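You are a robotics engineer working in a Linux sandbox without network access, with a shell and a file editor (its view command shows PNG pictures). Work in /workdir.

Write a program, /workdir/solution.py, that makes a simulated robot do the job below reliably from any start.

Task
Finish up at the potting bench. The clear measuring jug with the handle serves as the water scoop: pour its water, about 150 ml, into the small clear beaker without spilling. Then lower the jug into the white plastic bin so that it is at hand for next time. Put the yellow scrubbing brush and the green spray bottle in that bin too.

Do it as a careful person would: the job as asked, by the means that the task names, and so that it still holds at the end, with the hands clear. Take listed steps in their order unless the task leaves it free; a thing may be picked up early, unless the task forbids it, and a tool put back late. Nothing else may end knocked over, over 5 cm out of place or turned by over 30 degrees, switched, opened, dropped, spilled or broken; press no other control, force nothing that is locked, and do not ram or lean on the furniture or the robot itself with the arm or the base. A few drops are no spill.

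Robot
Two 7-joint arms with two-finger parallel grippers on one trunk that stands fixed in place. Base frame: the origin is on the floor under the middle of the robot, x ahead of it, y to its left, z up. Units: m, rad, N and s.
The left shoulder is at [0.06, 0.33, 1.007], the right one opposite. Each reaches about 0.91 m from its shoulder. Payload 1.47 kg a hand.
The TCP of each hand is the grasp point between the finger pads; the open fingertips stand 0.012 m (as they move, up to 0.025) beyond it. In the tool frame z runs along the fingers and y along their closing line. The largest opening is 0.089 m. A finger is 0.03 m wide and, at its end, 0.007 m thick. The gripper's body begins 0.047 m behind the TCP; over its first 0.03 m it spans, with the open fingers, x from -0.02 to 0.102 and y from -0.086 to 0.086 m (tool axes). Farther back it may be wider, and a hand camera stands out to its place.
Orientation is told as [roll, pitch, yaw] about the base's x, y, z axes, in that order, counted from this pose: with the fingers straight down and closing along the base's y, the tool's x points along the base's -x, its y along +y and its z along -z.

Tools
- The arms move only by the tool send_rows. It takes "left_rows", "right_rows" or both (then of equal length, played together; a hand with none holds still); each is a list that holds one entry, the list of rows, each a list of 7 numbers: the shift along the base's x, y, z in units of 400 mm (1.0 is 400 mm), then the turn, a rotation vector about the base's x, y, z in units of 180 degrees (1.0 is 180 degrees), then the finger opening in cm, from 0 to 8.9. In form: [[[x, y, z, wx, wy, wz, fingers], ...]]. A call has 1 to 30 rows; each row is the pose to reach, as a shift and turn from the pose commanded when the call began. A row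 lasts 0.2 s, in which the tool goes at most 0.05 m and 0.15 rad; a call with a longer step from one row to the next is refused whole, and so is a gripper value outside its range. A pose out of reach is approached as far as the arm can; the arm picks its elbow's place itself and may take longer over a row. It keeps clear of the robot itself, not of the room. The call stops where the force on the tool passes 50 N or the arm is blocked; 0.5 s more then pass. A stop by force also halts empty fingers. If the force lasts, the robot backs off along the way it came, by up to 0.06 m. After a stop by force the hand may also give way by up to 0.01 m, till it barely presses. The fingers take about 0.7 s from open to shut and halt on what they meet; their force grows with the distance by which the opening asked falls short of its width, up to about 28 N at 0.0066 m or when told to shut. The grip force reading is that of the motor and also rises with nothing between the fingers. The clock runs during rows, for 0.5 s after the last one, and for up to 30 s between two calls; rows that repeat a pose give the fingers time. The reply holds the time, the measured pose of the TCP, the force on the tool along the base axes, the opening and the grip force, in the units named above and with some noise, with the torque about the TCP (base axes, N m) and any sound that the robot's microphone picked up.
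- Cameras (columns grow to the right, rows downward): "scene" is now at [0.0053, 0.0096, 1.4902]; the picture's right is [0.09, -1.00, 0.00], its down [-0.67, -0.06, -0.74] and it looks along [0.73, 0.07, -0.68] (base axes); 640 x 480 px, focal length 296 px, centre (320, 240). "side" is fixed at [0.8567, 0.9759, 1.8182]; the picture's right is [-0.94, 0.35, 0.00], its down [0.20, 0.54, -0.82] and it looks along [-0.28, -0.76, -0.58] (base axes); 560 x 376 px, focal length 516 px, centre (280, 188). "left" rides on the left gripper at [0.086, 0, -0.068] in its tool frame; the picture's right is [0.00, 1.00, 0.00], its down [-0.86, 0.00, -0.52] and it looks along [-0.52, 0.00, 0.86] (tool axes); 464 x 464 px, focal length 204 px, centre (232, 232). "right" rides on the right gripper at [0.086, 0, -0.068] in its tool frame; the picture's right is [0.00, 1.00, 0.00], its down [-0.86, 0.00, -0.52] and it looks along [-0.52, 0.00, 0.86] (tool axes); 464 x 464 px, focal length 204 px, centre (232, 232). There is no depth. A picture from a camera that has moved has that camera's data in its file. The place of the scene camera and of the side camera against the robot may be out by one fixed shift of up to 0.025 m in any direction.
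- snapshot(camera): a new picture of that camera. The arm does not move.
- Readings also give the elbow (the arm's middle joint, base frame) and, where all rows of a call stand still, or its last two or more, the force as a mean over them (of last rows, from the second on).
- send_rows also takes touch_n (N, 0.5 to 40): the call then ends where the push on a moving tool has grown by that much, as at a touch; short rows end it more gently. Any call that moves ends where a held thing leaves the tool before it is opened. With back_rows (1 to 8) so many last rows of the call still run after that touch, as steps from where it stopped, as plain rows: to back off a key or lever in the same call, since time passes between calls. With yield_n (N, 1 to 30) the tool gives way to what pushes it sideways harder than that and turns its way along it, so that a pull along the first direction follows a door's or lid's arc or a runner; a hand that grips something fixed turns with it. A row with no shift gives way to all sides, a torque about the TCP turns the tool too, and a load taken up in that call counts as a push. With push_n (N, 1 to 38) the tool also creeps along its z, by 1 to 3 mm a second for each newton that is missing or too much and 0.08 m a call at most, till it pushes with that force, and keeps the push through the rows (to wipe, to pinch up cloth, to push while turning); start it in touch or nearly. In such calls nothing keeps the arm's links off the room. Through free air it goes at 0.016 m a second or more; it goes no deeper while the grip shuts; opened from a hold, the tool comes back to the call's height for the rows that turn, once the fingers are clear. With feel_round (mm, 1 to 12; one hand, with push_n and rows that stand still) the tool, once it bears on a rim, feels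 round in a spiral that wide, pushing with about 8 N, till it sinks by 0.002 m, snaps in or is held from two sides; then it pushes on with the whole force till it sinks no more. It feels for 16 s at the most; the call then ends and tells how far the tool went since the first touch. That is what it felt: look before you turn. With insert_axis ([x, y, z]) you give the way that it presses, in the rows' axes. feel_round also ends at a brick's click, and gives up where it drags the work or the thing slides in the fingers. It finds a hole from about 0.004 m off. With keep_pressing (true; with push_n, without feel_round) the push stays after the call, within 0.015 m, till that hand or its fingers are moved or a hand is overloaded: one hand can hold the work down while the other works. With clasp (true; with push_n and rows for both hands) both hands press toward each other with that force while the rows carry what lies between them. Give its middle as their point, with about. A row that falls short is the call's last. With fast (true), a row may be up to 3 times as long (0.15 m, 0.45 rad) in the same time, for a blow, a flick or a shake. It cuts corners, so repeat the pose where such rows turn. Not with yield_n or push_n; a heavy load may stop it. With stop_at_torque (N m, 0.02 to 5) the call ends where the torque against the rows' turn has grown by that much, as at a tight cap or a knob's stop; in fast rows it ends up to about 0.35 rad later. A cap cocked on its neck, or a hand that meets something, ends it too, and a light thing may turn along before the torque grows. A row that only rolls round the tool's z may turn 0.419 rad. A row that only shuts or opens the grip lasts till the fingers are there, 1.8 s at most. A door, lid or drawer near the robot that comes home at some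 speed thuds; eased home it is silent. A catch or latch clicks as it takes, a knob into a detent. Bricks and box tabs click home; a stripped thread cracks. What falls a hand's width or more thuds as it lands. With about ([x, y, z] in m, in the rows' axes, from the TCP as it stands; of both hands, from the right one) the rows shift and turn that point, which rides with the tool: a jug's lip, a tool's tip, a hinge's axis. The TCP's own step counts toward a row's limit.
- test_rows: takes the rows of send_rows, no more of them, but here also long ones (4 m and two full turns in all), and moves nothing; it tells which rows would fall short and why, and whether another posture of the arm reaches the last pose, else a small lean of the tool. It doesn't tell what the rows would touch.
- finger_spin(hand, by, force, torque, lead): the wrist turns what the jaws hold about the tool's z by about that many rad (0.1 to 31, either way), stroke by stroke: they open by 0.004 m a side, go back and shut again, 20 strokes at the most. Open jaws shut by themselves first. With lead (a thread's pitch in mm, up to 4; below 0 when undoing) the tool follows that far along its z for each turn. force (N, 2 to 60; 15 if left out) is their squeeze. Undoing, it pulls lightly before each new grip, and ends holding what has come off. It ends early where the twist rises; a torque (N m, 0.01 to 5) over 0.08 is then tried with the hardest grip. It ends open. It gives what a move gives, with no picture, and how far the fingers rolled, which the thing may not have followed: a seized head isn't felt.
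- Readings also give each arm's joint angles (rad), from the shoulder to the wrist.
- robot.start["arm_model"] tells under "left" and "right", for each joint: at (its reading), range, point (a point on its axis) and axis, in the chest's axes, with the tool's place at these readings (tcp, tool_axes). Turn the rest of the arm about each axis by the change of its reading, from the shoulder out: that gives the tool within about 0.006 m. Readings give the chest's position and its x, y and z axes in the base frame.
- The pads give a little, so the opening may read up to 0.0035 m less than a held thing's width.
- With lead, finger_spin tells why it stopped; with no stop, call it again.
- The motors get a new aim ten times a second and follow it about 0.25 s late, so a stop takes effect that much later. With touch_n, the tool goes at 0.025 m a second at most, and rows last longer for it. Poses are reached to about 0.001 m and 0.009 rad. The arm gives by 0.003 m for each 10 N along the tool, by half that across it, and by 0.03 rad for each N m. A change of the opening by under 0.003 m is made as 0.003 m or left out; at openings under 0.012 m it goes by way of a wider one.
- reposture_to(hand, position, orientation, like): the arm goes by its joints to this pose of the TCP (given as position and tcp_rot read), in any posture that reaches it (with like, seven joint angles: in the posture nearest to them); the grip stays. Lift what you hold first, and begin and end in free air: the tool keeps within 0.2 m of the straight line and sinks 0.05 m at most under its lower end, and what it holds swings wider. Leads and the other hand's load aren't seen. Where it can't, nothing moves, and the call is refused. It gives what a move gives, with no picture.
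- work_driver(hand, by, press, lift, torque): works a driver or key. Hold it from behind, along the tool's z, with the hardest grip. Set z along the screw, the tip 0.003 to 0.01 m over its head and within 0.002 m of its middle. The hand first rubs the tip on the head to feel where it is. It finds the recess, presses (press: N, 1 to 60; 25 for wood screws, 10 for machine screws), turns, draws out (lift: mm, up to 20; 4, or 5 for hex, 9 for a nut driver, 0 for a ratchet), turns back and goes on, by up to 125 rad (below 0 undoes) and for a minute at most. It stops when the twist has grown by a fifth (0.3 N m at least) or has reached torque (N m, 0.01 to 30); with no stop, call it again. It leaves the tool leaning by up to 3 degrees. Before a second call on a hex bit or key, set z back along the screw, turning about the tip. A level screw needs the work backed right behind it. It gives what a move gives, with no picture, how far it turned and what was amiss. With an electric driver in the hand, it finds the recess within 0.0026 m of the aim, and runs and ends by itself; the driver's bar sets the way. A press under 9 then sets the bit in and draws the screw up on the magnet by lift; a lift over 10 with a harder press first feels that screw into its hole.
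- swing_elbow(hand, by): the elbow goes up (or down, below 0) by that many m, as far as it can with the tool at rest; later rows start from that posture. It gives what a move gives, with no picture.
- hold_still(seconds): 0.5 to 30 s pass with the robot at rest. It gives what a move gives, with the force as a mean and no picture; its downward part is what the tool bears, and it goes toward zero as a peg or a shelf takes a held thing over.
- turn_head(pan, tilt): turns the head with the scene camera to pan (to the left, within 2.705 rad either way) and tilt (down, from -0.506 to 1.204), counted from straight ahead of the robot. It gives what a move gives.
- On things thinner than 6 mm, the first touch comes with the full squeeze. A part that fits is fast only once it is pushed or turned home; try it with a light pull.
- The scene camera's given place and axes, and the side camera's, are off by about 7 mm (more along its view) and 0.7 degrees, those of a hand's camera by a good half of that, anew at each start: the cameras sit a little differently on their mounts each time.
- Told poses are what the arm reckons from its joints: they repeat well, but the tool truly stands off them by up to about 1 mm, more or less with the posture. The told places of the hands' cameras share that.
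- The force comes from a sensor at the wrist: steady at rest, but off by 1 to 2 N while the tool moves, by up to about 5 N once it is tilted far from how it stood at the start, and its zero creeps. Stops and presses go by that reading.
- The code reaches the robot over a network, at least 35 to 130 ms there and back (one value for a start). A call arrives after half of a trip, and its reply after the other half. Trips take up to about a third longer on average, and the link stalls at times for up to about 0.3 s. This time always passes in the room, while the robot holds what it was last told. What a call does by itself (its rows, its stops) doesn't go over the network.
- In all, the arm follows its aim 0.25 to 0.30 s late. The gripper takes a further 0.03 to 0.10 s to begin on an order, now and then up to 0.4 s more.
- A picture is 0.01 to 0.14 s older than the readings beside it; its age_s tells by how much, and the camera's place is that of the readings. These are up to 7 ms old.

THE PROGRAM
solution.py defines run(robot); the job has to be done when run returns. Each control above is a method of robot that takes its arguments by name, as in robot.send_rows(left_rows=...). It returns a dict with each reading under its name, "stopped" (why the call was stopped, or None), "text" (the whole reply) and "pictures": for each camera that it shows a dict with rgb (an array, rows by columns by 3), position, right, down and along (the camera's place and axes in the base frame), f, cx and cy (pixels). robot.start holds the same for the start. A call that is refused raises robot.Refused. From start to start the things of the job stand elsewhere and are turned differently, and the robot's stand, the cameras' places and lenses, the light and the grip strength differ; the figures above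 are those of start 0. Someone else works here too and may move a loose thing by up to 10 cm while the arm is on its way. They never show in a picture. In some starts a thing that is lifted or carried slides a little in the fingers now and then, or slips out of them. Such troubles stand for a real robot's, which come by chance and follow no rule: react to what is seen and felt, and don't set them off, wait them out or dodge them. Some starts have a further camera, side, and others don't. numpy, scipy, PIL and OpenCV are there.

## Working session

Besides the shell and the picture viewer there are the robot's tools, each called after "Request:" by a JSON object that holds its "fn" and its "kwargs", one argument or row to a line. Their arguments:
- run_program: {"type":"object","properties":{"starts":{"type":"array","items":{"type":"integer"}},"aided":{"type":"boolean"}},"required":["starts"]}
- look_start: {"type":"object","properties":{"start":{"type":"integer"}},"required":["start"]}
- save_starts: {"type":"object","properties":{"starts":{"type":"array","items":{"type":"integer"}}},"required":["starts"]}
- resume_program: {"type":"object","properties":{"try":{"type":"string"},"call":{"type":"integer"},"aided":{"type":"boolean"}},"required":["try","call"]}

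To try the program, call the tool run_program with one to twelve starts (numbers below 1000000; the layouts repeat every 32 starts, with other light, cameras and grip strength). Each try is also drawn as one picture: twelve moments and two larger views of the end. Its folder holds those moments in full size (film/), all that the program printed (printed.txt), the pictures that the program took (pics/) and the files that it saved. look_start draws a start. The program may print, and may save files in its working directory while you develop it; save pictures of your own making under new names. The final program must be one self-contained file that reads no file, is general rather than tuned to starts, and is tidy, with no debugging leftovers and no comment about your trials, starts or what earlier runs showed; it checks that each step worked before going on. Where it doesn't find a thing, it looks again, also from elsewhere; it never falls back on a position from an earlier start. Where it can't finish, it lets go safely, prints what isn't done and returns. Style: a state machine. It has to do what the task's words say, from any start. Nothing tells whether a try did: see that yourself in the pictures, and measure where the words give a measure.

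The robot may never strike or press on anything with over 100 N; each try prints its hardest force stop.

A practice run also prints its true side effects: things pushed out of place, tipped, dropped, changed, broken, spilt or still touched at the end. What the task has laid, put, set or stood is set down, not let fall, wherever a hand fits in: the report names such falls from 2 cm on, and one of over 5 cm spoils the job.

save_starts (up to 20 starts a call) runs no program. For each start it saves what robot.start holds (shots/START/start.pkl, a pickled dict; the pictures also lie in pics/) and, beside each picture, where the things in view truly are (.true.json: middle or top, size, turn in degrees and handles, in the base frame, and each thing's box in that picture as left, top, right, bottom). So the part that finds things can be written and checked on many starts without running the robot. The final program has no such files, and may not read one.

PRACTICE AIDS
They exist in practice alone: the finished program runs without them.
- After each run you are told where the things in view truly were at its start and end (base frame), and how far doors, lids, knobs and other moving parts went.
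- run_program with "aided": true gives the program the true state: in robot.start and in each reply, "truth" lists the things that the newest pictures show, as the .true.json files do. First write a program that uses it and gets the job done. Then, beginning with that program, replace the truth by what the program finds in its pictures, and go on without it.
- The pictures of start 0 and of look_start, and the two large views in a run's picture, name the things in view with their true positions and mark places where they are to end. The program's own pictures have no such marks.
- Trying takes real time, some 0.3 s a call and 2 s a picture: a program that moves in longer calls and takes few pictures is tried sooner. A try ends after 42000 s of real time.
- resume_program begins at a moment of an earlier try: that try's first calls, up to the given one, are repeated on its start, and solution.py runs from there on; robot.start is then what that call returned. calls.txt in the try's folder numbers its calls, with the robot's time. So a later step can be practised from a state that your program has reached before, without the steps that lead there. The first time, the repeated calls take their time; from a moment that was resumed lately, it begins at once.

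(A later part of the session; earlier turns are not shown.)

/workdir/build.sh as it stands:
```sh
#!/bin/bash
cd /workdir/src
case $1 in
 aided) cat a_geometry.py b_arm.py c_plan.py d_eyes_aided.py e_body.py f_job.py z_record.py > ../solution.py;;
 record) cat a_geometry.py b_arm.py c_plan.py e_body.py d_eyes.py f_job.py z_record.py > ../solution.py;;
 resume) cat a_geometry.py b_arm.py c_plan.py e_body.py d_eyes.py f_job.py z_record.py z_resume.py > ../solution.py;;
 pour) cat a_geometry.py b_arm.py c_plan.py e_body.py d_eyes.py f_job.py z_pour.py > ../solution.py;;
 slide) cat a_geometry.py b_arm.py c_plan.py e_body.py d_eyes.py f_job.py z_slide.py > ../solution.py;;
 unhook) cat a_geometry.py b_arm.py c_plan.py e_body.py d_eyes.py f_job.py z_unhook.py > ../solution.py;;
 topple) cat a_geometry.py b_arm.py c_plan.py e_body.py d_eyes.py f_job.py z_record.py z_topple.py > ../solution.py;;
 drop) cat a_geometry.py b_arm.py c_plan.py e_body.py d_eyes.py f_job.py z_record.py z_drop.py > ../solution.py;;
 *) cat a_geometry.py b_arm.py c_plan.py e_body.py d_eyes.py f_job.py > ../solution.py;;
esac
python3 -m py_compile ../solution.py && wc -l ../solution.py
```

```bash
cd /workdir && sed -n 261,530p src/d_eyes.py
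```

```text
    Curve(ring(BEAKER_HEIGHT - 0.001, 0.034, count=30), BEAKER_HEIGHT, 1.0, 1.0, 0.0008, dark=True),
    Curve(ring(0.0, 0.034, count=16), 0.0, 0.7)])
# Before the white of the bin the jug is too faint to be searched for, but it can be measured where it was put.
JUG_IN_BIN = Clear(JUG_FOOT, JUG_RIM, JUG_HEIGHT, 0.5, [
    Curve(line(jug_rim(), 0.008) - (0, 0, 0.001), JUG_HEIGHT, 1.0),
    Curve(ring(0.004, 0.047, count=30), 0.004, -1.0)])


# ---------------------------------------------------------------- finding things

# How a held thing may move: downward, across the pads and along their closing line in m, and about the tool's axes
# in rad. A slide counts if it fits the picture better by so many per cent. Nothing slides upward. What is caught by
# the fingers also tilts: it comes to lie on their sloping edges, with its foot toward the hand.
STILL = np.array([0.0022, 0.0003, 0.0001, 0.0034, 0.016, 0.0034])
SLIDES = {"jug": (np.array([0.01, 0.0015, 0.0003, 0.015, 0.07, 0.015]), 5),
          "brush": (np.array([0.025, 0.003, 0.0003, 0.015, 0.03, 0.015]), 4),
          "bottle": (np.array([0.01, 0.0015, 0.0003, 0.015, 0.015, 0.015]), 6),
          "caught": (np.array([0.02, 0.005, 0.0015, 0.06, 0.5, 0.25]), 10)}


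def search(score, spread, rounds, count):
    """The offsets from zero, of about this spread, with the highest score (cross-entropy search)."""
    dice = np.random.default_rng(0)
    best = middle = np.zeros(len(spread))
    scatter = np.diag(np.square(spread))
    for _ in range(rounds):
        tries = np.vstack([best, middle, dice.multivariate_normal(middle, scatter, count)])
        elite = tries[np.argsort(-score(tries), kind="stable")[:count // 6]]
        best, scatter = elite[0], 0.3 * scatter + 0.7 * (elite - middle).T @ (elite - middle) / len(elite)
        middle = elite.mean(0)
    return best


def mount_offset(views):
    """How far a hand's camera is off its told place, from the outline of the open, black fingertips."""
    def contrast(offsets):
        total = -2 * np.sum((offsets / 0.02) ** 2, 1)
        for view, side in itertools.product(views, (-1, 1)):
            (tool, opening), bright = view.hand, np.exp(view.colours[..., 2])
            y, tip = opening / 2 + 0.0005, 0.0105
            outline = line([(0.015, y + 0.007, -0.004), (0.015, y + 0.007, tip), (0.015, y, tip), (-0.015, y, tip),
                            (-0.015, y, -0.012)], 0.0015)
            points = carry_points(tool, np.vstack([outline, (0.005, y + 0.003, 0.0)]) * (1, side, 1))
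            pixels = view.project(points - (offsets @ view.axes.T)[:, None])
            edge, normal = pixels[:, :-1], across(pixels[:, :-1], pixels[:, -1:])
            for reach in (1.0, 3.5):
                step = sample(bright, edge + reach * normal) - sample(bright, edge - reach * normal)
                total += np.tanh(step).sum(1) * (sample(bright, pixels[:, -1]) < 0.5)
        return total
    return search(contrast, (0.003, 0.003, 0.004), 16, 200)


def motions(offsets):
    return shift(*offsets[:, :3].T) @ turn(offsets[:, 3:])


def grid(xs, ys, yaws=(0.0,)):
    x, y, yaw = combinations(xs, ys, yaws)
    return place(x, y, BENCH, yaw)


class Finder:
    """Fits one thing to a set of views."""

    def __init__(self, name, views, world, look=None):
        self.name, self.shape, self.look, self.world = name, SHAPES[name], look or LOOKS[name], world
        self.sights = [Sight(view, world, name) for view in views]

    def score(self, poses, leeway=FINE):
        return sum(self.look.fit(sight, poses, leeway)[:, 0] for sight in self.sights)

    def sums(self, pose, count=2):
        """The evidence for the pose, and how much there could be, in so many views that show it best."""
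        sums = np.array([self.look.fit(sight, pose[None], FINE)[0] for sight in self.sights])
        return sums[np.argsort(-sums[:, 0])[:count]].sum(0)

    def quality(self, pose):
        """The share of the possible evidence. One view will do if the thing is hidden in the others."""
        one, two = (evidence / max(possible, self.look.least_seen)
                    for evidence, possible in (self.sums(pose, 1), self.sums(pose)))
        return max(0.85 * one, two)

    def shows(self, pose, expected=False):
        """Whether there is enough evidence. Less will do where the thing was expected."""
        return self.quality(pose) > self.look.enough * (0.7 if expected else 1.0)

    def nudged(self, pose, offsets):
        """The pose shifted and turned about the thing's middle by each offset (count, 6), but never into the bench."""
        middle = shift(*self.shape.middle[0])
        poses = advance(pose @ middle, offsets[:, :3], offsets[:, 3:]) @ invert(middle)
        return shift(z=np.maximum(BENCH - self.shape.lowest(poses), 0)) @ poses

    def settle(self, pose, distance, leeway, rounds):
        """The best pose about this far from the given one. What stands stays on its foot; what lies, lies low."""
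        fallen, span = has_fallen(pose), np.ptp(self.shape.points[:, 0])
        spread = distance * np.array([1, 1, 0.3 * fallen, 6 * fallen, 6 * fallen, 2.5 / span])
        worth = 0.0005 * self.sums(pose)[1]

        def score(offsets):
            poses = self.nudged(pose, offsets)
            rise = carry_points(poses - pose, self.shape.middle)[:, 0, 2]
            return self.score(poses, leeway) - worth * (length(offsets / (spread + 1e-9)) + rise / 0.0001)

        return self.nudged(pose, search(score, spread, rounds * (1 + fallen), self.look.tries)[None])[0]

    def near(self, pose):
        return self.settle(self.settle(pose, 0.005, MIDDLING, 5), 0.002, FINE, 6)

    def likeliest(self, poses, count):
        scores = np.concatenate([sum(self.look.rough(sight, part) for sight in self.sights)
                                 for part in np.array_split(poses, len(poses) // 2000 + 1)])
        return poses[np.argsort(-scores)[:count]]

    def among(self, low, high, attitude=np.eye(4)):
        """The best pose with this attitude, turned any way, between two corners of a patch of the bench."""
        low = np.maximum(low, (self.world.front, self.world.right_end))
        high = np.maximum(np.minimum(high, (self.world.wall, 1.0)), low + 0.01)
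        if self.look.round and tilt_of(attitude) == 0:
            spots = self.likeliest(grid(*map(np.arange, low, high, (0.006, 0.006))), 80)
            spots = spots[:, None] @ shift(*combinations(*[np.linspace(-0.003, 0.003, 5)] * 2))
            closest = self.score(spots.reshape(-1, 4, 4)).reshape(len(spots), -1).argmax(1)
            poses = (spots[range(len(spots)), closest, None] @ turn_z(rad(np.arange(0, 360, 10)))).reshape(-1, 4, 4)
        else:
            poses = grid(*map(np.arange, low, high, (0.018, 0.018)), rad(np.arange(0, 360, 20))) @ attitude
        poses = self.likeliest(poses, 200)
        poses = poses[np.argsort(-self.score(poses, MIDDLING))]
        tries = []
        while len(poses) and len(tries) < 4:
            tries.append(self.settle(poses[0], 0.005, MIDDLING, 4))
            move, spin = difference(poses[0], poses)
            poses = poses[(length(move) > (0.012 if self.look.round else 0.03)) | (length(spin) > 0.5)]
        return self.near(tries[np.argmax(self.score(np.array(tries)))])

    def around(self, pose, reach=0.13):
        """The thing where it was, unless it clearly fits better somewhere close by. None if it doesn't show."""
        here = self.near(pose)
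        middle = carry_points(pose, self.shape.middle)[0, :2]
        attitudes = self.shape.lying() if has_fallen(pose) else [np.eye(4)]
        there = self.better(here, [self.among(middle - reach, middle + reach, attitude) for attitude in attitudes])
        return there if self.shows(there, not has_moved(pose, there, 0.004, np.inf)) else None

    def anywhere(self, may_lie, unless=None):
        """The best pose on the whole bench, unless the given one is about as good. None if it doesn't show."""
        attitudes, leftmost = ([np.eye(4), *self.shape.lying()], 0.9) if may_lie else ([np.eye(4)], 0.7)
        poses = [] if unless is None else [unless]
        poses += [self.among((-1, -1), (2, leftmost), attitude) for attitude in attitudes]
        pose = self.better(poses[0], poses[1:])
        return pose if self.shows(pose) else None

    def better(self, pose, rivals):
        """The best of the rivals if it is clearly better than the pose, else the pose."""
        scores = [self.score(each[None])[0] for each in (pose, *rivals)]
        scores[0] += 0.08 * abs(scores[0])
        return (pose, *rivals)[np.argmax(scores)]

    def as_seen(self, tool, hold):
        """The hold as the hand's camera sees it. At this short range it differs a little from the true one."""
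        play = np.repeat([0.0015, 0.02], 3)
        worth = 0.01 * self.sums(tool @ invert(hold))[1]

        def score(offsets, leeway):
            strain = np.sum((offsets / play) ** 2, 1)
            return self.score(tool @ motions(offsets) @ invert(hold), leeway) - worth * strain

        rough = search(lambda offsets: score(offsets, MIDDLING), play, 6, self.look.tries)
        fine = rough + search(lambda more: score(rough + more, FINE), play / 2, 8, self.look.tries)
        return hold @ invert(motions(fine[None])[0])

    def slide(self, tool, seen, catches):
        """How the thing has moved in the tool's frame since it was seen: not at all, unless that shows clearly."""
        loose, clear_gain = SLIDES["caught" if catches else self.name]
        worth = 0.01 * self.sums(tool @ invert(seen))[1]
        down = -tool[2, :3] * (1, 0, 1) / (length(tool[2, [0, 2]]) + 1e-9)
        ways = np.array([down, np.cross(down, (0, 1, 0)), (0, 1, 0)])

        def slides(offsets):
            return motions(np.c_[offsets[:, :3] @ ways, offsets[:, 3:]])

        def score(offsets, play=loose, leeway=FINE):
            strain = np.sum((offsets / play) ** 2, 1) + (np.minimum(offsets[:, 0], 0) / 0.002) ** 2
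            strain += catches * (np.maximum(offsets[:, 4], 0) / 0.03) ** 2
            return self.score(tool @ slides(offsets) @ invert(seen), leeway) - worth * strain

        def close_in(offsets, spread, play=loose, leeway=FINE):
            return offsets + search(lambda more: score(offsets + more, play, leeway), spread * play, 8, self.look.tries)

        same = close_in(np.zeros(6), 0.45, STILL)
        firsts = same, close_in(same, 1.0, leeway=COARSE)
        others = np.array([close_in(close_in(first, 0.3, leeway=MIDDLING), 0.15) for first in firsts])
        gains = score(others) - score(same[None])
        best = slides(others)[np.argmax(gains)]
        return best if gains.max() > clear_gain * worth and self.shows(tool @ best @ invert(seen)) else np.eye(4)


def find_bench(views):
    """The bench's front edge and right end, from where wood shows at its height."""
    xs, ys = np.arange(0.15, 1.15, 0.004), np.arange(-1.0, 0.6, 0.01)
    wood = sum(sample(Sight(view).evidence("wood"), view.project(bench_grid(xs, ys))) for view in views)
    deep = round(BENCH_DEPTH / 0.004)
    first = np.argmax(np.convolve(wood[:, ys > -0.5].sum(1), np.ones(deep), "valid"))
    end = np.argmin(np.cumsum(wood[first:first + deep].sum(0)))
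    return xs[first], min(ys[end], -0.5)


def find_clutter(views, world):
    """Low boxes over the patches of the bench where no wood shows and no known thing is."""
    xs, ys = np.arange(world.front + 0.02, world.wall - 0.02, 0.01), np.arange(world.right_end + 0.03, 0.9, 0.01)
    seen = []
    for view in views:
        known = view.mask([carry_points(pose, SHAPES[name].points) for name, pose in world.things.items()])
        evidence = Sight(view).evidence("wood") * (1 - cv2.dilate(known, np.ones((7, 7))))
        seen.append(sample(evidence, view.project(bench_grid(xs, ys))))
    covered = (np.min(seen, 0) < -0.1) & (np.max(seen, 0) < 0.5)
    patches, _ = ndimage.label(ndimage.binary_opening(ndimage.binary_closing(covered), np.ones((5, 5))))
    return [box_solid((xs[x][0] - 0.025, ys[y][0] - 0.025, BENCH), (xs[x][-1] + 0.025, ys[y][-1] + 0.025, BENCH + 0.04))
            for x, y in ndimage.find_objects(patches)]


def scene_offset(view, world):
    """How far the head's camera is off its told place, from the things that the hands' cameras have found."""
    finders = [Finder(name, [view], world) for name in world.things]
    possible = [max(finder.sums(world.things[finder.name])[1], finder.look.least_seen) for finder in finders]

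    def score(offsets):
        back = shift(*-(offsets @ view.axes.T).T)
        return sum(finder.score(back @ world.things[finder.name], MIDDLING) / most
                   for finder, most in zip(finders, possible))
    return view.camera.offset + search(score, (0.012, 0.012, 0.012), 12, 48)


class Eyes:
    """The hands' cameras and the head's."""

    def __init__(self, body):
        self.body = body
        self.cameras = {name: Camera() for name in (*HANDS, "scene")}
        self.first_views = [self.view_of(hand, body.readings["pictures"][hand]) for hand in HANDS]
        self.overview = None      # the hands' first views of the whole bench

    def view_of(self, name, picture):
        hand = (self.body.tool(name), self.body.width(name)) if name in HANDS else None
        return View(picture, self.cameras[name], hand)

    def look(self, *names):
        """New pictures of these cameras, or of all."""
        return [self.view_of(name, self.body.picture(name)) for name in names or self.cameras]

    def get_bearings(self, views):
        """Learns from a picture of each camera how it sees and sits, and returns a first map of the bench."""
        *self.overview, scene_view = views
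        for view in views:
            view.camera.wood = view.wood
        for view, first_view in zip(self.overview, self.first_views):
            view.camera.offset = mount_offset([view, first_view])
        world = World(*find_bench(self.overview), {}, [])
        for name in SHAPES:
            pose = Finder(name, self.overview, world).anywhere(may_lie=False)
            if pose is not None:
                world = world.moved(name, pose)
        if world.things:
            scene_view.camera.offset = scene_offset(scene_view, world)
        return world

    def with_clutter(self, world):
        return replace(world, clutter=find_clutter(self.overview, world))
```

Request:
{"fn": "run_program", "kwargs": {
  "starts": [0,9,12,14,19,27,32,41,44,59],
  "aided": true
}}

```text
start 0: the program ran to its end; ended at 284 s after 154 calls; force stops 0; side effects: none; picture: runs/047_start0/film.png
truly, at the start (base frame, m): measuring jug middle [0.424, 0.272, 0.972], turned -126.0 degrees; lab beaker middle [0.462, -0.09, 0.947], turned 174.0 degrees; linen basket middle [0.769, -0.006, 0.95], turned 2.0 degrees; bench brush middle [0.671, -0.313, 0.942], turned 8.0 degrees; plant mister middle [0.664, 0.326, 1.012], turned -90.0 degrees; plant mister trigger middle [0.664, 0.357, 1.08], turned to -0.0 degrees (shut 0.0, open 20.0)
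truly, at the end (base frame, m): measuring jug middle [0.424, 0.272, 0.972], turned -126.0 degrees; lab beaker middle [0.462, -0.09, 0.947], turned 174.0 degrees; linen basket middle [0.769, -0.006, 0.95], turned 1.0 degrees; bench brush middle [0.671, -0.313, 0.942], turned 8.0 degrees; plant mister middle [0.712, 0.104, 1.016], turned 180.0 degrees
truly, parts that move: plant mister trigger turns from 0 (shut) to 20 (open) degrees: -0 at the start, -0 to -0 on the way, -0 at the end
errand left [] tight False [[0.661, 0.319, 0.9], [0.661, 0.319, 1.057]] 11.5
Trouble in take: pushed over for practice.
errand left [4] tight False [[0.732, 0.378, 0.935], [0.859, 0.286, 0.919]] 60.0
errand left [4] tight False [[0.655, 0.381, 0.933], [0.777, 0.284, 0.918]] 110.2
errand left [2] tight False [[0.576, 0.379, 0.937], [0.698, 0.283, 0.92]] 158.8
errand left [] tight False [[0.579, 0.374, 0.904], [0.579, 0.374, 1.061]] 213.0
Not done: the water is not poured into the beaker (skipped for practice).
Not done: the jug is not in the bin (skipped for practice).
Not done: the brush is not in the bin (skipped for practice).

start 9: the program ran to its end; ended at 244 s after 128 calls; force stops 0; side effects: none; picture: runs/047_start9/film.png
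truly, at the start (base frame, m): measuring jug middle [0.421, 0.25, 0.972], turned 87.0 degrees; lab beaker middle [0.38, -0.079, 0.947], turned 119.0 degrees; linen basket middle [0.664, -0.195, 0.95], turned -93.0 degrees; bench brush middle [0.563, -0.421, 0.942], turned 174.0 degrees; plant mister middle [0.636, 0.216, 1.012], turned 116.0 degrees; plant mister trigger middle [0.649, 0.189, 1.08], turned to -0.0 degrees (shut 0.0, open 20.0)
truly, at the end (base frame, m): measuring jug middle [0.421, 0.25, 0.972], turned 87.0 degrees; lab beaker middle [0.38, -0.079, 0.947], turned 119.0 degrees; linen basket middle [0.664, -0.195, 0.95], turned -93.0 degrees; bench brush middle [0.563, -0.421, 0.942], turned 174.0 degrees; plant mister middle [0.691, -0.217, 1.016], turned 57.0 degrees; plant mister trigger middle [0.674, -0.243, 1.084], turned to -0.0 degrees (shut 0.0, open 20.0)
truly, parts that move: plant mister trigger turns from 0 (shut) to 20 (open) degrees: -0 at the start, -0 to -0 on the way, -0 at the end
errand left [] tight False [[0.629, 0.227, 0.9], [0.629, 0.227, 1.057]] 10.9
Trouble in take: pushed over for practice.
errand left [9] tight False [[0.701, 0.185, 0.933], [0.802, 0.304, 0.919]] 59.0
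errand left [5] tight False [[0.542, 0.184, 0.933], [0.641, 0.306, 0.919]] 107.0
errand right [] tight False [[0.532, 0.107, 0.904], [0.532, 0.107, 1.061]] 165.7
Not done: the water is not poured into the beaker (skipped for practice).
Not done: the jug is not in the bin (skipped for practice).
Not done: the brush is not in the bin (skipped for practice).

start 12: the program ran to its end; ended at 139 s after 71 calls; force stops 0; side effects: none; picture: runs/047_start12/film.png
truly, at the start (base frame, m): measuring jug middle [0.449, 0.365, 0.972], turned -116.0 degrees; lab beaker middle [0.407, -0.083, 0.947], turned 23.0 degrees; linen basket middle [0.722, -0.293, 0.95], turned 64.0 degrees; bench brush middle [0.391, -0.26, 0.942], turned -106.0 degrees; plant mister middle [0.654, 0.239, 1.012], turned -70.0 degrees; plant mister trigger middle [0.644, 0.268, 1.08], turned to -0.0 degrees (shut 0.0, open 20.0)
truly, at the end (base frame, m): measuring jug middle [0.449, 0.365, 0.972], turned -116.0 degrees; lab beaker middle [0.407, -0.083, 0.947], turned 23.0 degrees; linen basket middle [0.722, -0.293, 0.95], turned 64.0 degrees; bench brush middle [0.391, -0.26, 0.942], turned -106.0 degrees; plant mister middle [0.64, -0.197, 1.016], turned -122.0 degrees; plant mister trigger middle [0.656, -0.171, 1.084], turned to -0.0 degrees (shut 0.0, open 20.0)
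truly, parts that move: plant mister trigger turns from 0 (shut) to 20 (open) degrees: -0 at the start, -0 to -0 on the way, -0 at the end
errand left [] tight False [[0.653, 0.236, 0.9], [0.653, 0.236, 1.057]] 12.1
Trouble in take: pushed over for practice.
errand left [] tight False [[0.654, 0.235, 0.9], [0.654, 0.235, 1.057]] 63.4
Not done: the water is not poured into the beaker (skipped for practice).
Not done: the jug is not in the bin (skipped for practice).
Not done: the brush is not in the bin (skipped for practice).

start 14: the program ran to its end; ended at 234 s after 128 calls; force stops 0; side effects: none; picture: runs/047_start14/film.png
truly, at the start (base frame, m): measuring jug middle [0.473, 0.249, 0.972], turned -148.0 degrees; lab beaker middle [0.42, 0.073, 0.947], turned 29.0 degrees; linen basket middle [0.716, -0.147, 0.95], turned -164.0 degrees; bench brush middle [0.394, -0.24, 0.942], turned 106.0 degrees; plant mister middle [0.68, 0.379, 1.012], turned 73.0 degrees
truly, at the end (base frame, m): measuring jug middle [0.473, 0.249, 0.972], turned -148.0 degrees; lab beaker middle [0.42, 0.073, 0.947], turned 29.0 degrees; linen basket middle [0.716, -0.147, 0.95], turned -164.0 degrees; bench brush middle [0.394, -0.24, 0.942], turned 106.0 degrees; plant mister middle [0.681, -0.045, 1.016], turned 16.0 degrees
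truly, parts that move: plant mister trigger turns from 0 (shut) to 20 (open) degrees: -0 at the start, -0 to -0 on the way, -0 at the end
errand left [] tight False [[0.685, 0.391, 0.9], [0.685, 0.391, 1.057]] 11.2
Trouble in take: pushed over for practice.
errand left [9] tight True [[0.729, 0.346, 0.929], [0.884, 0.323, 0.919]] 53.8
errand left [5] tight False [[0.488, 0.428, 0.931], [0.643, 0.404, 0.918]] 110.1
errand left [] tight False [[0.549, 0.435, 0.904], [0.549, 0.435, 1.061]] 163.7
Not done: the water is not poured into the beaker (skipped for practice).
Not done: the jug is not in the bin (skipped for practice).
Not done: the brush is not in the bin (skipped for practice).

start 19: the program ran to its end; ended at 60 s after 29 calls; force stops 0; side effects: none; picture: runs/047_start19/film.png
truly, at the start (base frame, m): measuring jug middle [0.449, 0.356, 0.972], turned -87.0 degrees; lab beaker middle [0.48, 0.165, 0.947], turned 56.0 degrees; linen basket middle [0.713, 0.064, 0.95], turned 175.0 degrees; bench brush middle [0.448, -0.376, 0.942], turned -32.0 degrees; plant mister middle [0.694, 0.384, 1.012], turned -44.0 degrees
truly, at the end (base frame, m): measuring jug middle [0.449, 0.356, 0.972], turned -87.0 degrees; lab beaker middle [0.48, 0.165, 0.947], turned 56.0 degrees; linen basket middle [0.713, 0.064, 0.95], turned 175.0 degrees; bench brush middle [0.448, -0.376, 0.942], turned -32.0 degrees; plant mister middle [0.788, 0.547, 0.922], turned -36.0 degrees
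truly, parts that move: plant mister trigger turns from 0 (shut) to 20 (open) degrees: -0 at the start, -0 to -0 on the way, -0 at the end
errand left [] tight False [[0.702, 0.381, 0.9], [0.702, 0.381, 1.057]] 11.6
Trouble in take: pushed over for practice.
Not done: the water is not poured into the beaker (skipped for practice).
Not done: the jug is not in the bin (skipped for practice).
Not done: the brush is not in the bin (skipped for practice).
Not done: the spray bottle is not in the bin (no hand could take it there).

start 27: the program ran to its end; ended at 228 s after 126 calls; force stops 0; side effects: none; picture: runs/047_start27/film.png
truly, at the start (base frame, m): measuring jug middle [0.425, 0.182, 0.972], turned 58.0 degrees; lab beaker middle [0.414, -0.034, 0.947], turned 151.0 degrees; linen basket middle [0.748, -0.229, 0.95], turned -14.0 degrees; bench brush middle [0.453, -0.215, 0.942], turned -12.0 degrees; plant mister middle [0.588, 0.271, 1.012], turned -115.0 degrees; plant mister trigger middle [0.6, 0.299, 1.08], turned to -0.0 degrees (shut 0.0, open 20.0)
truly, at the end (base frame, m): measuring jug middle [0.425, 0.182, 0.972], turned 58.0 degrees; lab beaker middle [0.414, -0.034, 0.947], turned 151.0 degrees; linen basket middle [0.748, -0.229, 0.95], turned -14.0 degrees; bench brush middle [0.453, -0.215, 0.942], turned -12.0 degrees; plant mister middle [0.708, -0.1, 1.016], turned -168.0 degrees
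truly, parts that move: plant mister trigger turns from 0 (shut) to 20 (open) degrees: -0 at the start, -0 to -0 on the way, -0 at the end
errand left [] tight False [[0.581, 0.261, 0.9], [0.581, 0.261, 1.057]] 11.8
Trouble in take: pushed over for practice.
errand left [3] tight False [[0.635, 0.226, 0.938], [0.783, 0.178, 0.92]] 56.1
errand left [0] tight False [[0.476, 0.385, 0.936], [0.625, 0.338, 0.92]] 106.1
errand left [] tight False [[0.558, 0.377, 0.904], [0.558, 0.377, 1.061]] 157.8
Not done: the water is not poured into the beaker (skipped for practice).
Not done: the jug is not in the bin (skipped for practice).
Not done: the brush is not in the bin (skipped for practice).

start 32: the program ran to its end; ended at 65 s after 31 calls; force stops 0; side effects: none; picture: runs/047_start32/film.png
truly, at the start (base frame, m): measuring jug middle [0.424, 0.272, 0.972], turned -126.0 degrees; lab beaker middle [0.462, -0.09, 0.947], turned 174.0 degrees; linen basket middle [0.769, -0.006, 0.95], turned 2.0 degrees; bench brush middle [0.671, -0.313, 0.942], turned 8.0 degrees; plant mister middle [0.664, 0.326, 1.012], turned -90.0 degrees
truly, at the end (base frame, m): measuring jug middle [0.424, 0.272, 0.972], turned -126.0 degrees; lab beaker middle [0.462, -0.09, 0.947], turned 174.0 degrees; linen basket middle [0.769, -0.006, 0.95], turned 2.0 degrees; bench brush middle [0.671, -0.313, 0.942], turned 8.0 degrees; plant mister middle [0.836, 0.317, 0.923], turned -83.0 degrees
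truly, parts that move: plant mister trigger turns from 0 (shut) to 20 (open) degrees: -0 at the start, -0 to -0 on the way, -0 at the end
errand left [] tight False [[0.669, 0.318, 0.9], [0.669, 0.318, 1.057]] 14.3
Trouble in take: pushed over for practice.
Not done: the water is not poured into the beaker (skipped for practice).
Not done: the jug is not in the bin (skipped for practice).
Not done: the brush is not in the bin (skipped for practice).
Not done: the spray bottle is not in the bin (no hand could take it there).

start 41: the program ran to its end; ended at 253 s after 126 calls; force stops 0; side effects: none; picture: runs/047_start41/film.png
truly, at the start (base frame, m): measuring jug middle [0.421, 0.25, 0.972], turned 86.0 degrees; lab beaker middle [0.38, -0.079, 0.947], turned 119.0 degrees; linen basket middle [0.664, -0.195, 0.95], turned -93.0 degrees; bench brush middle [0.563, -0.421, 0.942], turned 174.0 degrees; plant mister middle [0.636, 0.216, 1.012], turned 116.0 degrees; plant mister trigger middle [0.649, 0.189, 1.08], turned to -0.0 degrees (shut 0.0, open 20.0)
truly, at the end (base frame, m): measuring jug middle [0.421, 0.25, 0.972], turned 86.0 degrees; lab beaker middle [0.38, -0.079, 0.947], turned 119.0 degrees; linen basket middle [0.664, -0.195, 0.95], turned -93.0 degrees; bench brush middle [0.563, -0.421, 0.942], turned 174.0 degrees; plant mister middle [0.711, -0.174, 1.016], turned 85.0 degrees; plant mister trigger middle [0.708, -0.205, 1.084], turned to -0.0 degrees (shut 0.0, open 20.0)
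truly, parts that move: plant mister trigger turns from 0 (shut) to 20 (open) degrees: -0 at the start, -0 to -0 on the way, -0 at the end
errand left [] tight False [[0.631, 0.224, 0.9], [0.631, 0.224, 1.057]] 13.6
Trouble in take: pushed over for practice.
errand left [8] tight False [[0.689, 0.202, 0.936], [0.806, 0.305, 0.922]] 61.7
errand left [5] tight False [[0.531, 0.204, 0.936], [0.649, 0.307, 0.92]] 112.8
errand right [] tight False [[0.516, 0.046, 0.904], [0.516, 0.046, 1.061]] 174.8
Not done: the water is not poured into the beaker (skipped for practice).
Not done: the jug is not in the bin (skipped for practice).
Not done: the brush is not in the bin (skipped for practice).

start 44: the program ran to its end; ended at 273 s after 136 calls; force stops 0; side effects: none; picture: runs/047_start44/film.png
truly, at the start (base frame, m): measuring jug middle [0.449, 0.365, 0.972], turned -116.0 degrees; lab beaker middle [0.407, -0.083, 0.947], turned 23.0 degrees; linen basket middle [0.722, -0.293, 0.95], turned 64.0 degrees; bench brush middle [0.391, -0.26, 0.942], turned -106.0 degrees; plant mister middle [0.654, 0.239, 1.012], turned -70.0 degrees; plant mister trigger middle [0.644, 0.268, 1.08], turned to -0.0 degrees (shut 0.0, open 20.0)
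truly, at the end (base frame, m): measuring jug middle [0.449, 0.365, 0.972], turned -116.0 degrees; lab beaker middle [0.407, -0.083, 0.947], turned 23.0 degrees; linen basket middle [0.722, -0.293, 0.95], turned 64.0 degrees; bench brush middle [0.391, -0.26, 0.942], turned -106.0 degrees; plant mister middle [0.616, -0.268, 1.016], turned -105.0 degrees; plant mister trigger middle [0.623, -0.239, 1.084], turned to -0.0 degrees (shut 0.0, open 20.0)
truly, parts that move: plant mister trigger turns from 0 (shut) to 20 (open) degrees: -0 at the start, -0 to -0 on the way, -0 at the end
errand left [] tight False [[0.662, 0.226, 0.9], [0.662, 0.226, 1.057]] 11.9
Trouble in take: pushed over for practice.
errand left [4] tight False [[0.718, 0.275, 0.94], [0.873, 0.293, 0.922]] 64.6
errand left [2] tight False [[0.48, 0.201, 0.944], [0.635, 0.215, 0.922]] 124.6
errand left [] tight False [[0.565, 0.202, 0.904], [0.565, 0.202, 1.061]] 186.1
Not done: the water is not poured into the beaker (skipped for practice).
Not done: the jug is not in the bin (skipped for practice).
Not done: the brush is not in the bin (skipped for practice).

start 59: the program ran to its end; ended at 233 s after 126 calls; force stops 0; side effects: none; picture: runs/047_start59/film.png
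truly, at the start (base frame, m): measuring jug middle [0.425, 0.182, 0.972], turned 58.0 degrees; lab beaker middle [0.414, -0.034, 0.947], turned 151.0 degrees; linen basket middle [0.748, -0.229, 0.95], turned -14.0 degrees; bench brush middle [0.453, -0.215, 0.942], turned -12.0 degrees; plant mister middle [0.588, 0.271, 1.012], turned -115.0 degrees; plant mister trigger middle [0.6, 0.299, 1.08], turned to -0.0 degrees (shut 0.0, open 20.0)
truly, at the end (base frame, m): measuring jug middle [0.425, 0.182, 0.972], turned 58.0 degrees; lab beaker middle [0.414, -0.034, 0.947], turned 151.0 degrees; linen basket middle [0.748, -0.229, 0.95], turned -14.0 degrees; bench brush middle [0.453, -0.215, 0.942], turned -12.0 degrees; plant mister middle [0.707, -0.103, 1.016], turned -166.0 degrees
truly, parts that move: plant mister trigger turns from 0 (shut) to 20 (open) degrees: -0 at the start, -0 to -0 on the way, -0 at the end
errand left [] tight False [[0.585, 0.264, 0.9], [0.585, 0.264, 1.057]] 11.2
Trouble in take: pushed over for practice.
errand left [3] tight False [[0.639, 0.22, 0.934], [0.791, 0.184, 0.919]] 54.9
errand left [0] tight False [[0.478, 0.378, 0.936], [0.63, 0.343, 0.919]] 104.6
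errand left [] tight False [[0.552, 0.376, 0.904], [0.552, 0.376, 1.061]] 158.7
Not done: the water is not poured into the beaker (skipped for practice).
Not done: the jug is not in the bin (skipped for practice).
Not done: the brush is not in the bin (skipped for practice).
```

```bash
cd /workdir && ./build.sh && awk 'length>120' solution.py | wc -l && export OMP_NUM_THREADS=1 && (timeout 560 python3 fake.py 0 1 2 2>&1 | tail -8 & timeout 560 python3 fake.py 0 3 4 2>&1 | tail -8; wait); ./build.sh drop
```

```text
2102 ../solution.py
0
3 OK [1, 1, 1] [] ['collarl[0.7  0.17]'] 1.1/6(2s) 1.8/4(1s) 1.3/1(0s) calls 90 rows 453 pics 44 18s
4 OK [1, 1, 1] [] ['collarl[0.8  0.37]'] 2.3/12(1s) 3.8/7(1s) 2.3/2(0s) calls 89 rows 472 pics 44 8s
1 OK [1, 1, 1] [] ['collarl[0.77 0.19]'] 1.1/9(1s) 3.6/7(1s) 2.2/2(0s) calls 91 rows 475 pics 44 15s
2 OK [1, 1, 1] [] ['collarl[0.73 0.17]'] 2.4/9(2s) 1.8/6(2s) 2.7/3(0s) calls 91 rows 461 pics 44 16s
2157 ../solution.py
```

Request:
{"fn": "run_program", "kwargs": {
  "starts": [1,5,8,13,21,26],
  "aided": true
}}

```text
start 1: the program ran to its end; ended at 426 s after 229 calls; force stops 0; side effects: lab jug was dropped, not set down; bench brush was dropped, not set down; bench brush was let fall 13 cm into its place; picture: runs/048_start1/film.png
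truly, at the start (base frame, m): measuring jug middle [0.522, 0.221, 0.972], turned -42.0 degrees; lab beaker middle [0.47, -0.03, 0.947], turned -121.0 degrees; linen basket middle [0.751, -0.135, 0.95], turned -94.0 degrees; bench brush middle [0.607, -0.434, 0.942], turned -10.0 degrees; plant mister middle [0.775, 0.194, 1.012], turned -126.0 degrees
truly, at the end (base frame, m): measuring jug middle [0.234, 0.694, 0.048], turned -22.0 degrees; lab beaker middle [0.47, -0.03, 0.947], turned -121.0 degrees; linen basket middle [0.751, -0.135, 0.95], turned -94.0 degrees; bench brush middle [0.63, -0.317, 0.942], turned -1.0 degrees; plant mister middle [0.735, -0.081, 1.016], turned -65.0 degrees
truly, parts that move: plant mister trigger turns from 0 (shut) to 20 (open) degrees: -0 at the start, -0 to -0 on the way, -0 at the end
drop jug [ 0.36 -0.1   1.17] 77.4
Trouble in bring: let go for practice.
Trouble in put_back: the right hand was stopped: stopped in row 1 (right hand): the held thing left the tool; the commanded pose is now the measured one.
drop brush [ 0.63 -0.32  1.11] 207.3
Trouble in bring: let go for practice.
drop bottle [0.62 0.12 1.2 ] 261.2
Trouble in bring: let go for practice.
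Not done: the jug is not in the bin (no hand could take it there).
Not done: the brush is not in the bin (no hand could take it there).

start 5: the program ran to its end; ended at 313 s after 158 calls; force stops 0; side effects: lab jug was dropped, not set down; picture: runs/048_start5/film.png
truly, at the start (base frame, m): measuring jug middle [0.449, 0.123, 0.972], turned 176.0 degrees; lab beaker middle [0.356, -0.064, 0.947], turned 23.0 degrees; linen basket middle [0.683, -0.416, 0.95], turned -1.0 degrees; bench brush middle [0.392, -0.412, 0.942], turned -70.0 degrees; plant mister middle [0.841, -0.033, 1.012], turned 143.0 degrees
truly, at the end (base frame, m): measuring jug middle [0.366, -0.236, 0.962], turned -41.0 degrees; lab beaker middle [0.356, -0.064, 0.947], turned 23.0 degrees; linen basket middle [0.684, -0.413, 0.95], turned -1.0 degrees; bench brush middle [0.657, -0.473, 0.946], turned -31.0 degrees; plant mister middle [0.76, -0.352, 0.975], turned 83.0 degrees; moss tray middle [0.568, 0.35, 0.918], turned -90.0 degrees
truly, parts that move: plant mister trigger turns from 0 (shut) to 20 (open) degrees: -0 at the start, -0 to -0 on the way, -0 at the end
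drop jug [ 0.45 -0.18  1.17] 86.8
Trouble in bring: let go for practice.
drop brush [ 0.51 -0.62  1.11] 176.8
Trouble in bring: let go for practice.
drop bottle [ 0.7  -0.27  1.2 ] 292.2
Trouble in bring: let go for practice.
Not done: the spray bottle is not in the bin (no hand could take it there).

start 8: the program ran to its end; ended at 868 s after 403 calls; force stops 0; side effects: lab jug was dropped, not set down; picture: runs/048_start8/film.png
truly, at the start (base frame, m): measuring jug middle [0.623, 0.132, 0.972], turned 122.0 degrees; lab beaker middle [0.472, 0.097, 0.947], turned -86.0 degrees; linen basket middle [0.747, -0.243, 0.95], turned 93.0 degrees; bench brush middle [0.408, -0.183, 0.942], turned 136.0 degrees; plant mister middle [0.831, 0.244, 1.012], turned 111.0 degrees
truly, at the end (base frame, m): measuring jug middle [0.398, 0.264, 0.948], turned 102.0 degrees; lab beaker middle [0.47, 0.095, 0.947], turned -86.0 degrees; linen basket middle [0.748, -0.247, 0.95], turned 93.0 degrees; bench brush middle [0.704, -0.282, 0.93], turned -58.0 degrees; plant mister middle [0.607, -0.188, 1.016], turned 65.0 degrees; plant mister trigger middle [0.593, -0.216, 1.084], turned to -0.0 degrees (shut 0.0, open 20.0)
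truly, parts that move: plant mister trigger turns from 0 (shut) to 20 (open) degrees: -0 at the start, -0 to -0 on the way, -0 at the end
nd no way there; nothing moved
refused 94 reposture_to it found no way there; nothing moved
Trouble in approach: the right arm did not get to its posture.
refused 107 reposture_to it found no way there; nothing moved
refused 107 reposture_to it found no way there; nothing moved
refused 107 reposture_to it found no way there; nothing moved
Trouble in approach: the right arm did not get to its posture.
refused 120 reposture_to it found no way there; nothing moved
refused 120 reposture_to it found no way there; nothing moved
refused 120 reposture_to it found no way there; nothing moved
Trouble in approach: the right arm did not get to its posture.
refused 133 reposture_to it found no way there; nothing moved
refused 133 reposture_to it found no way there; nothing moved
refused 133 reposture_to it found no way there; nothing moved
Trouble in approach: the right arm did not get to its posture.
refused 146 reposture_to it found no way there; nothing moved
refused 146 reposture_to it found no way there; nothing moved
refused 146 reposture_to it found no way there; nothing moved
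Trouble in approach: the right arm did not get to its posture.
refused 159 reposture_to it found no way there; nothing moved
refused 159 reposture_to it found no way there; nothing moved
refused 159 reposture_to it found no way there; nothing moved
Trouble in approach: the right arm did not get to its posture.
Trouble in approach: the brush has been moved.
drop brush [ 0.57 -0.24  1.11] 546.3
Trouble in bring: let go for practice.
Trouble in take: the right hand was stopped: stopped in row 11 (right hand): the force on the tool changed by as much as was asked; the commanded pose now lies on the row's line, as far along as the tool got.
Trouble in take: the right hand was stopped: stopped in row 13 (right hand): the force on the tool changed by as much as was asked; the commanded pose now lies on the row's line, as far along as the tool got.
Trouble in take: the right hand was stopped: stopped in row 14 (right hand): the force on the tool changed by as much as was asked; the commanded pose now lies on the row's line, as far along as the tool got.
Trouble in take: the right hand was stopped: stopped in row 13 (right hand): the force on the tool changed by as much as was asked; the commanded pose now lies on the row's line, as far along as the tool got.
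drop bottle [0.63 0.11 1.2 ] 812.0
Trouble in bring: let go for practice.
Not done: the jug is not in the bin (no hand could take it there).

start 13: the program ran to its end; ended at 657 s after 625 calls; force stops 1, the hardest at 64 N; side effects: plant mister is still touched; picture: runs/048_start13/film.png
truly, at the start (base frame, m): measuring jug middle [0.429, 0.185, 0.972], turned -171.0 degrees; lab beaker middle [0.382, 0.053, 0.947], turned 80.0 degrees; linen basket middle [0.698, -0.072, 0.95], turned 92.0 degrees; bench brush middle [0.408, -0.329, 0.942], turned -175.0 degrees; plant mister middle [0.599, 0.173, 1.012], turned -33.0 degrees; plant mister trigger middle [0.573, 0.189, 1.08], turned to -0.0 degrees (shut 0.0, open 20.0)
truly, at the end (base frame, m): measuring jug middle [0.375, 0.224, 0.942], turned -175.0 degrees; lab beaker middle [0.382, 0.053, 0.947], turned 80.0 degrees; linen basket middle [0.701, -0.055, 0.95], turned 90.0 degrees; bench brush middle [0.688, -0.1, 0.946], turned 29.0 degrees; plant mister middle [0.473, 0.345, 1.336], turned 128.0 degrees; plant mister trigger middle [0.469, 0.332, 1.409], turned to -0.0 degrees (shut 0.0, open 20.0)
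truly, parts that move: plant mister trigger turns from 0 (shut) to 20 (open) degrees: -0 at the start, -0 to -0 on the way, -0 at the end
nd no way there; nothing moved
refused 352 reposture_to it found no way there; nothing moved
refused 352 reposture_to it found no way there; nothing moved
Trouble in survey: the left arm did not get to its posture.
refused 353 reposture_to it found no way there; nothing moved
refused 353 reposture_to it found no way there; nothing moved
refused 353 reposture_to it found no way there; nothing moved
Trouble in survey: the left arm did not get to its posture.
refused 354 reposture_to it found no way there; nothing moved
refused 354 reposture_to it found no way there; nothing moved
refused 354 reposture_to it found no way there; nothing moved
Trouble in survey: the left arm did not get to its posture.
refused 355 reposture_to it found no way there; nothing moved
refused 355 reposture_to it found no way there; nothing moved
refused 355 reposture_to it found no way there; nothing moved
Trouble in survey: the left arm did not get to its posture.
refused 356 reposture_to it found no way there; nothing moved
refused 356 reposture_to it found no way there; nothing moved
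refused 356 reposture_to it found no way there; nothing moved
Trouble in survey: the left arm did not get to its posture.
refused 357 reposture_to it found no way there; nothing moved
refused 357 reposture_to it found no way there; nothing moved
refused 357 reposture_to it found no way there; nothing moved
Trouble in survey: the left arm did not get to its posture.
refused 358 reposture_to it found no way there; nothing moved
refused 358 reposture_to it found no way there; nothing moved
refused 358 reposture_to it found no way there; nothing moved
Trouble in survey: the left arm did not get to its posture.
refused 359 reposture_to it found no way there; nothing moved
refused 359 reposture_to it found no way there; nothing moved
refused 359 reposture_to it found no way there; nothing moved
Trouble in survey: the left arm did not get to its posture.
refused 360 reposture_to it found no way there; nothing moved
refused 360 reposture_to it found no way there; nothing moved
refused 360 reposture_to it found no way there; nothing moved
Trouble in survey: the left arm did not get to its posture.
refused 361 reposture_to it found no way there; nothing moved
refused 361 reposture_to it found no way there; nothing moved
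refused 361 reposture_to it found no way there; nothing moved
Trouble in survey: the left arm did not get to its posture.
Not done: the spray bottle is not in the bin (the job was broken off).

start 21: the program ran to its end; ended at 801 s after 409 calls; force stops 0; side effects: none; picture: runs/048_start21/film.png
truly, at the start (base frame, m): measuring jug middle [0.497, 0.352, 0.972], turned -126.0 degrees; lab beaker middle [0.652, 0.149, 0.947], turned -118.0 degrees; linen basket middle [0.767, -0.106, 0.95], turned 96.0 degrees; bench brush middle [0.521, -0.321, 0.942], turned 87.0 degrees; plant mister middle [0.853, 0.341, 1.012], turned -176.0 degrees
truly, at the end (base frame, m): measuring jug middle [0.756, -0.082, 0.976], turned -85.0 degrees; lab beaker middle [0.652, 0.149, 0.947], turned -118.0 degrees; linen basket middle [0.767, -0.104, 0.95], turned 95.0 degrees; bench brush middle [0.683, -0.179, 0.93], turned -56.0 degrees; plant mister middle [0.644, -0.032, 1.016], turned -114.0 degrees
truly, parts that move: plant mister trigger turns from 0 (shut) to 20 (open) degrees: -0 at the start, -0 to -0 on the way, -0 at the end
drop jug [0.6  0.33 1.17] 80.8
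Trouble in bring: let go for practice.
Trouble in approach: the jug does not show where it was.
Trouble in approach: the jug does not show where it was.
Trouble in approach: the jug does not show where it was.
Trouble in approach: the jug does not show where it was.
refused 117 reposture_to it found no way there; nothing moved
refused 117 reposture_to it found no way there; nothing moved
refused 117 reposture_to it found no way there; nothing moved
Trouble in approach: the right arm did not get to its posture.
refused 169 reposture_to it found no way there; nothing moved
Trouble in draw_in: the right hand was stopped: stopped in row 7 (right hand): the held thing left the tool; the commanded pose is now the measured one.
drop brush [ 0.64 -0.29  1.11] 525.2
Trouble in bring: let go for practice.
drop bottle [0.63 0.37 1.17] 642.3
Trouble in bring: let go for practice.
Done: the water is in the beaker; the jug, the brush and the spray bottle are in the bin.

start 26: the program ran to its end; ended at 870 s after 478 calls; force stops 0; side effects: beaker was pushed out of place; bench brush was dropped, not set down; bench brush was let fall 14 cm into its place; picture: runs/048_start26/film.png
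truly, at the start (base frame, m): measuring jug middle [0.46, 0.349, 0.972], turned -46.0 degrees; lab beaker middle [0.484, -0.021, 0.947], turned -167.0 degrees; linen basket middle [0.78, -0.216, 0.95], turned 176.0 degrees; bench brush middle [0.485, -0.197, 0.942], turned 131.0 degrees; plant mister middle [0.653, 0.11, 1.012], turned -53.0 degrees; plant mister trigger middle [0.634, 0.134, 1.08], turned to -0.0 degrees (shut 0.0, open 20.0)
truly, at the end (base frame, m): measuring jug middle [0.764, -0.164, 0.976], turned 154.0 degrees; lab beaker middle [0.48, -0.037, 0.947], turned 161.0 degrees; linen basket middle [0.79, -0.223, 0.95], turned 178.0 degrees; bench brush middle [0.884, -0.294, 0.933], turned -89.0 degrees; plant mister middle [0.805, -0.241, 0.947], turned -68.0 degrees; moss tray middle [0.618, 0.6, 0.918], turned -90.0 degrees
truly, parts that move: plant mister trigger turns from 0 (shut) to 20 (open) degrees: -0 at the start, -0 to -0 on the way, -0 at the end
drop jug [0.49 0.08 1.17] 83.0
Trouble in bring: let go for practice.
drop brush [ 0.66 -0.26  1.11] 222.2
Trouble in bring: let go for practice.
drop bottle [0.64 0.03 1.24] 274.5
Trouble in bring: let go for practice.
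Trouble in approach: the spray bottle does not show where it was.
Trouble in approach: the spray bottle does not show where it was.
Trouble in approach: the spray bottle does not show where it was.
Trouble in approach: the spray bottle does not show where it was.
Trouble in approach: the spray bottle does not show where it was.
Trouble in approach: the spray bottle does not show where it was.
Trouble in approach: the spray bottle does not show where it was.
Trouble in approach: the spray bottle does not show where it was.
Trouble in approach: the spray bottle does not show where it was.
Not done: the spray bottle is not in the bin (no hand could take it there).
```

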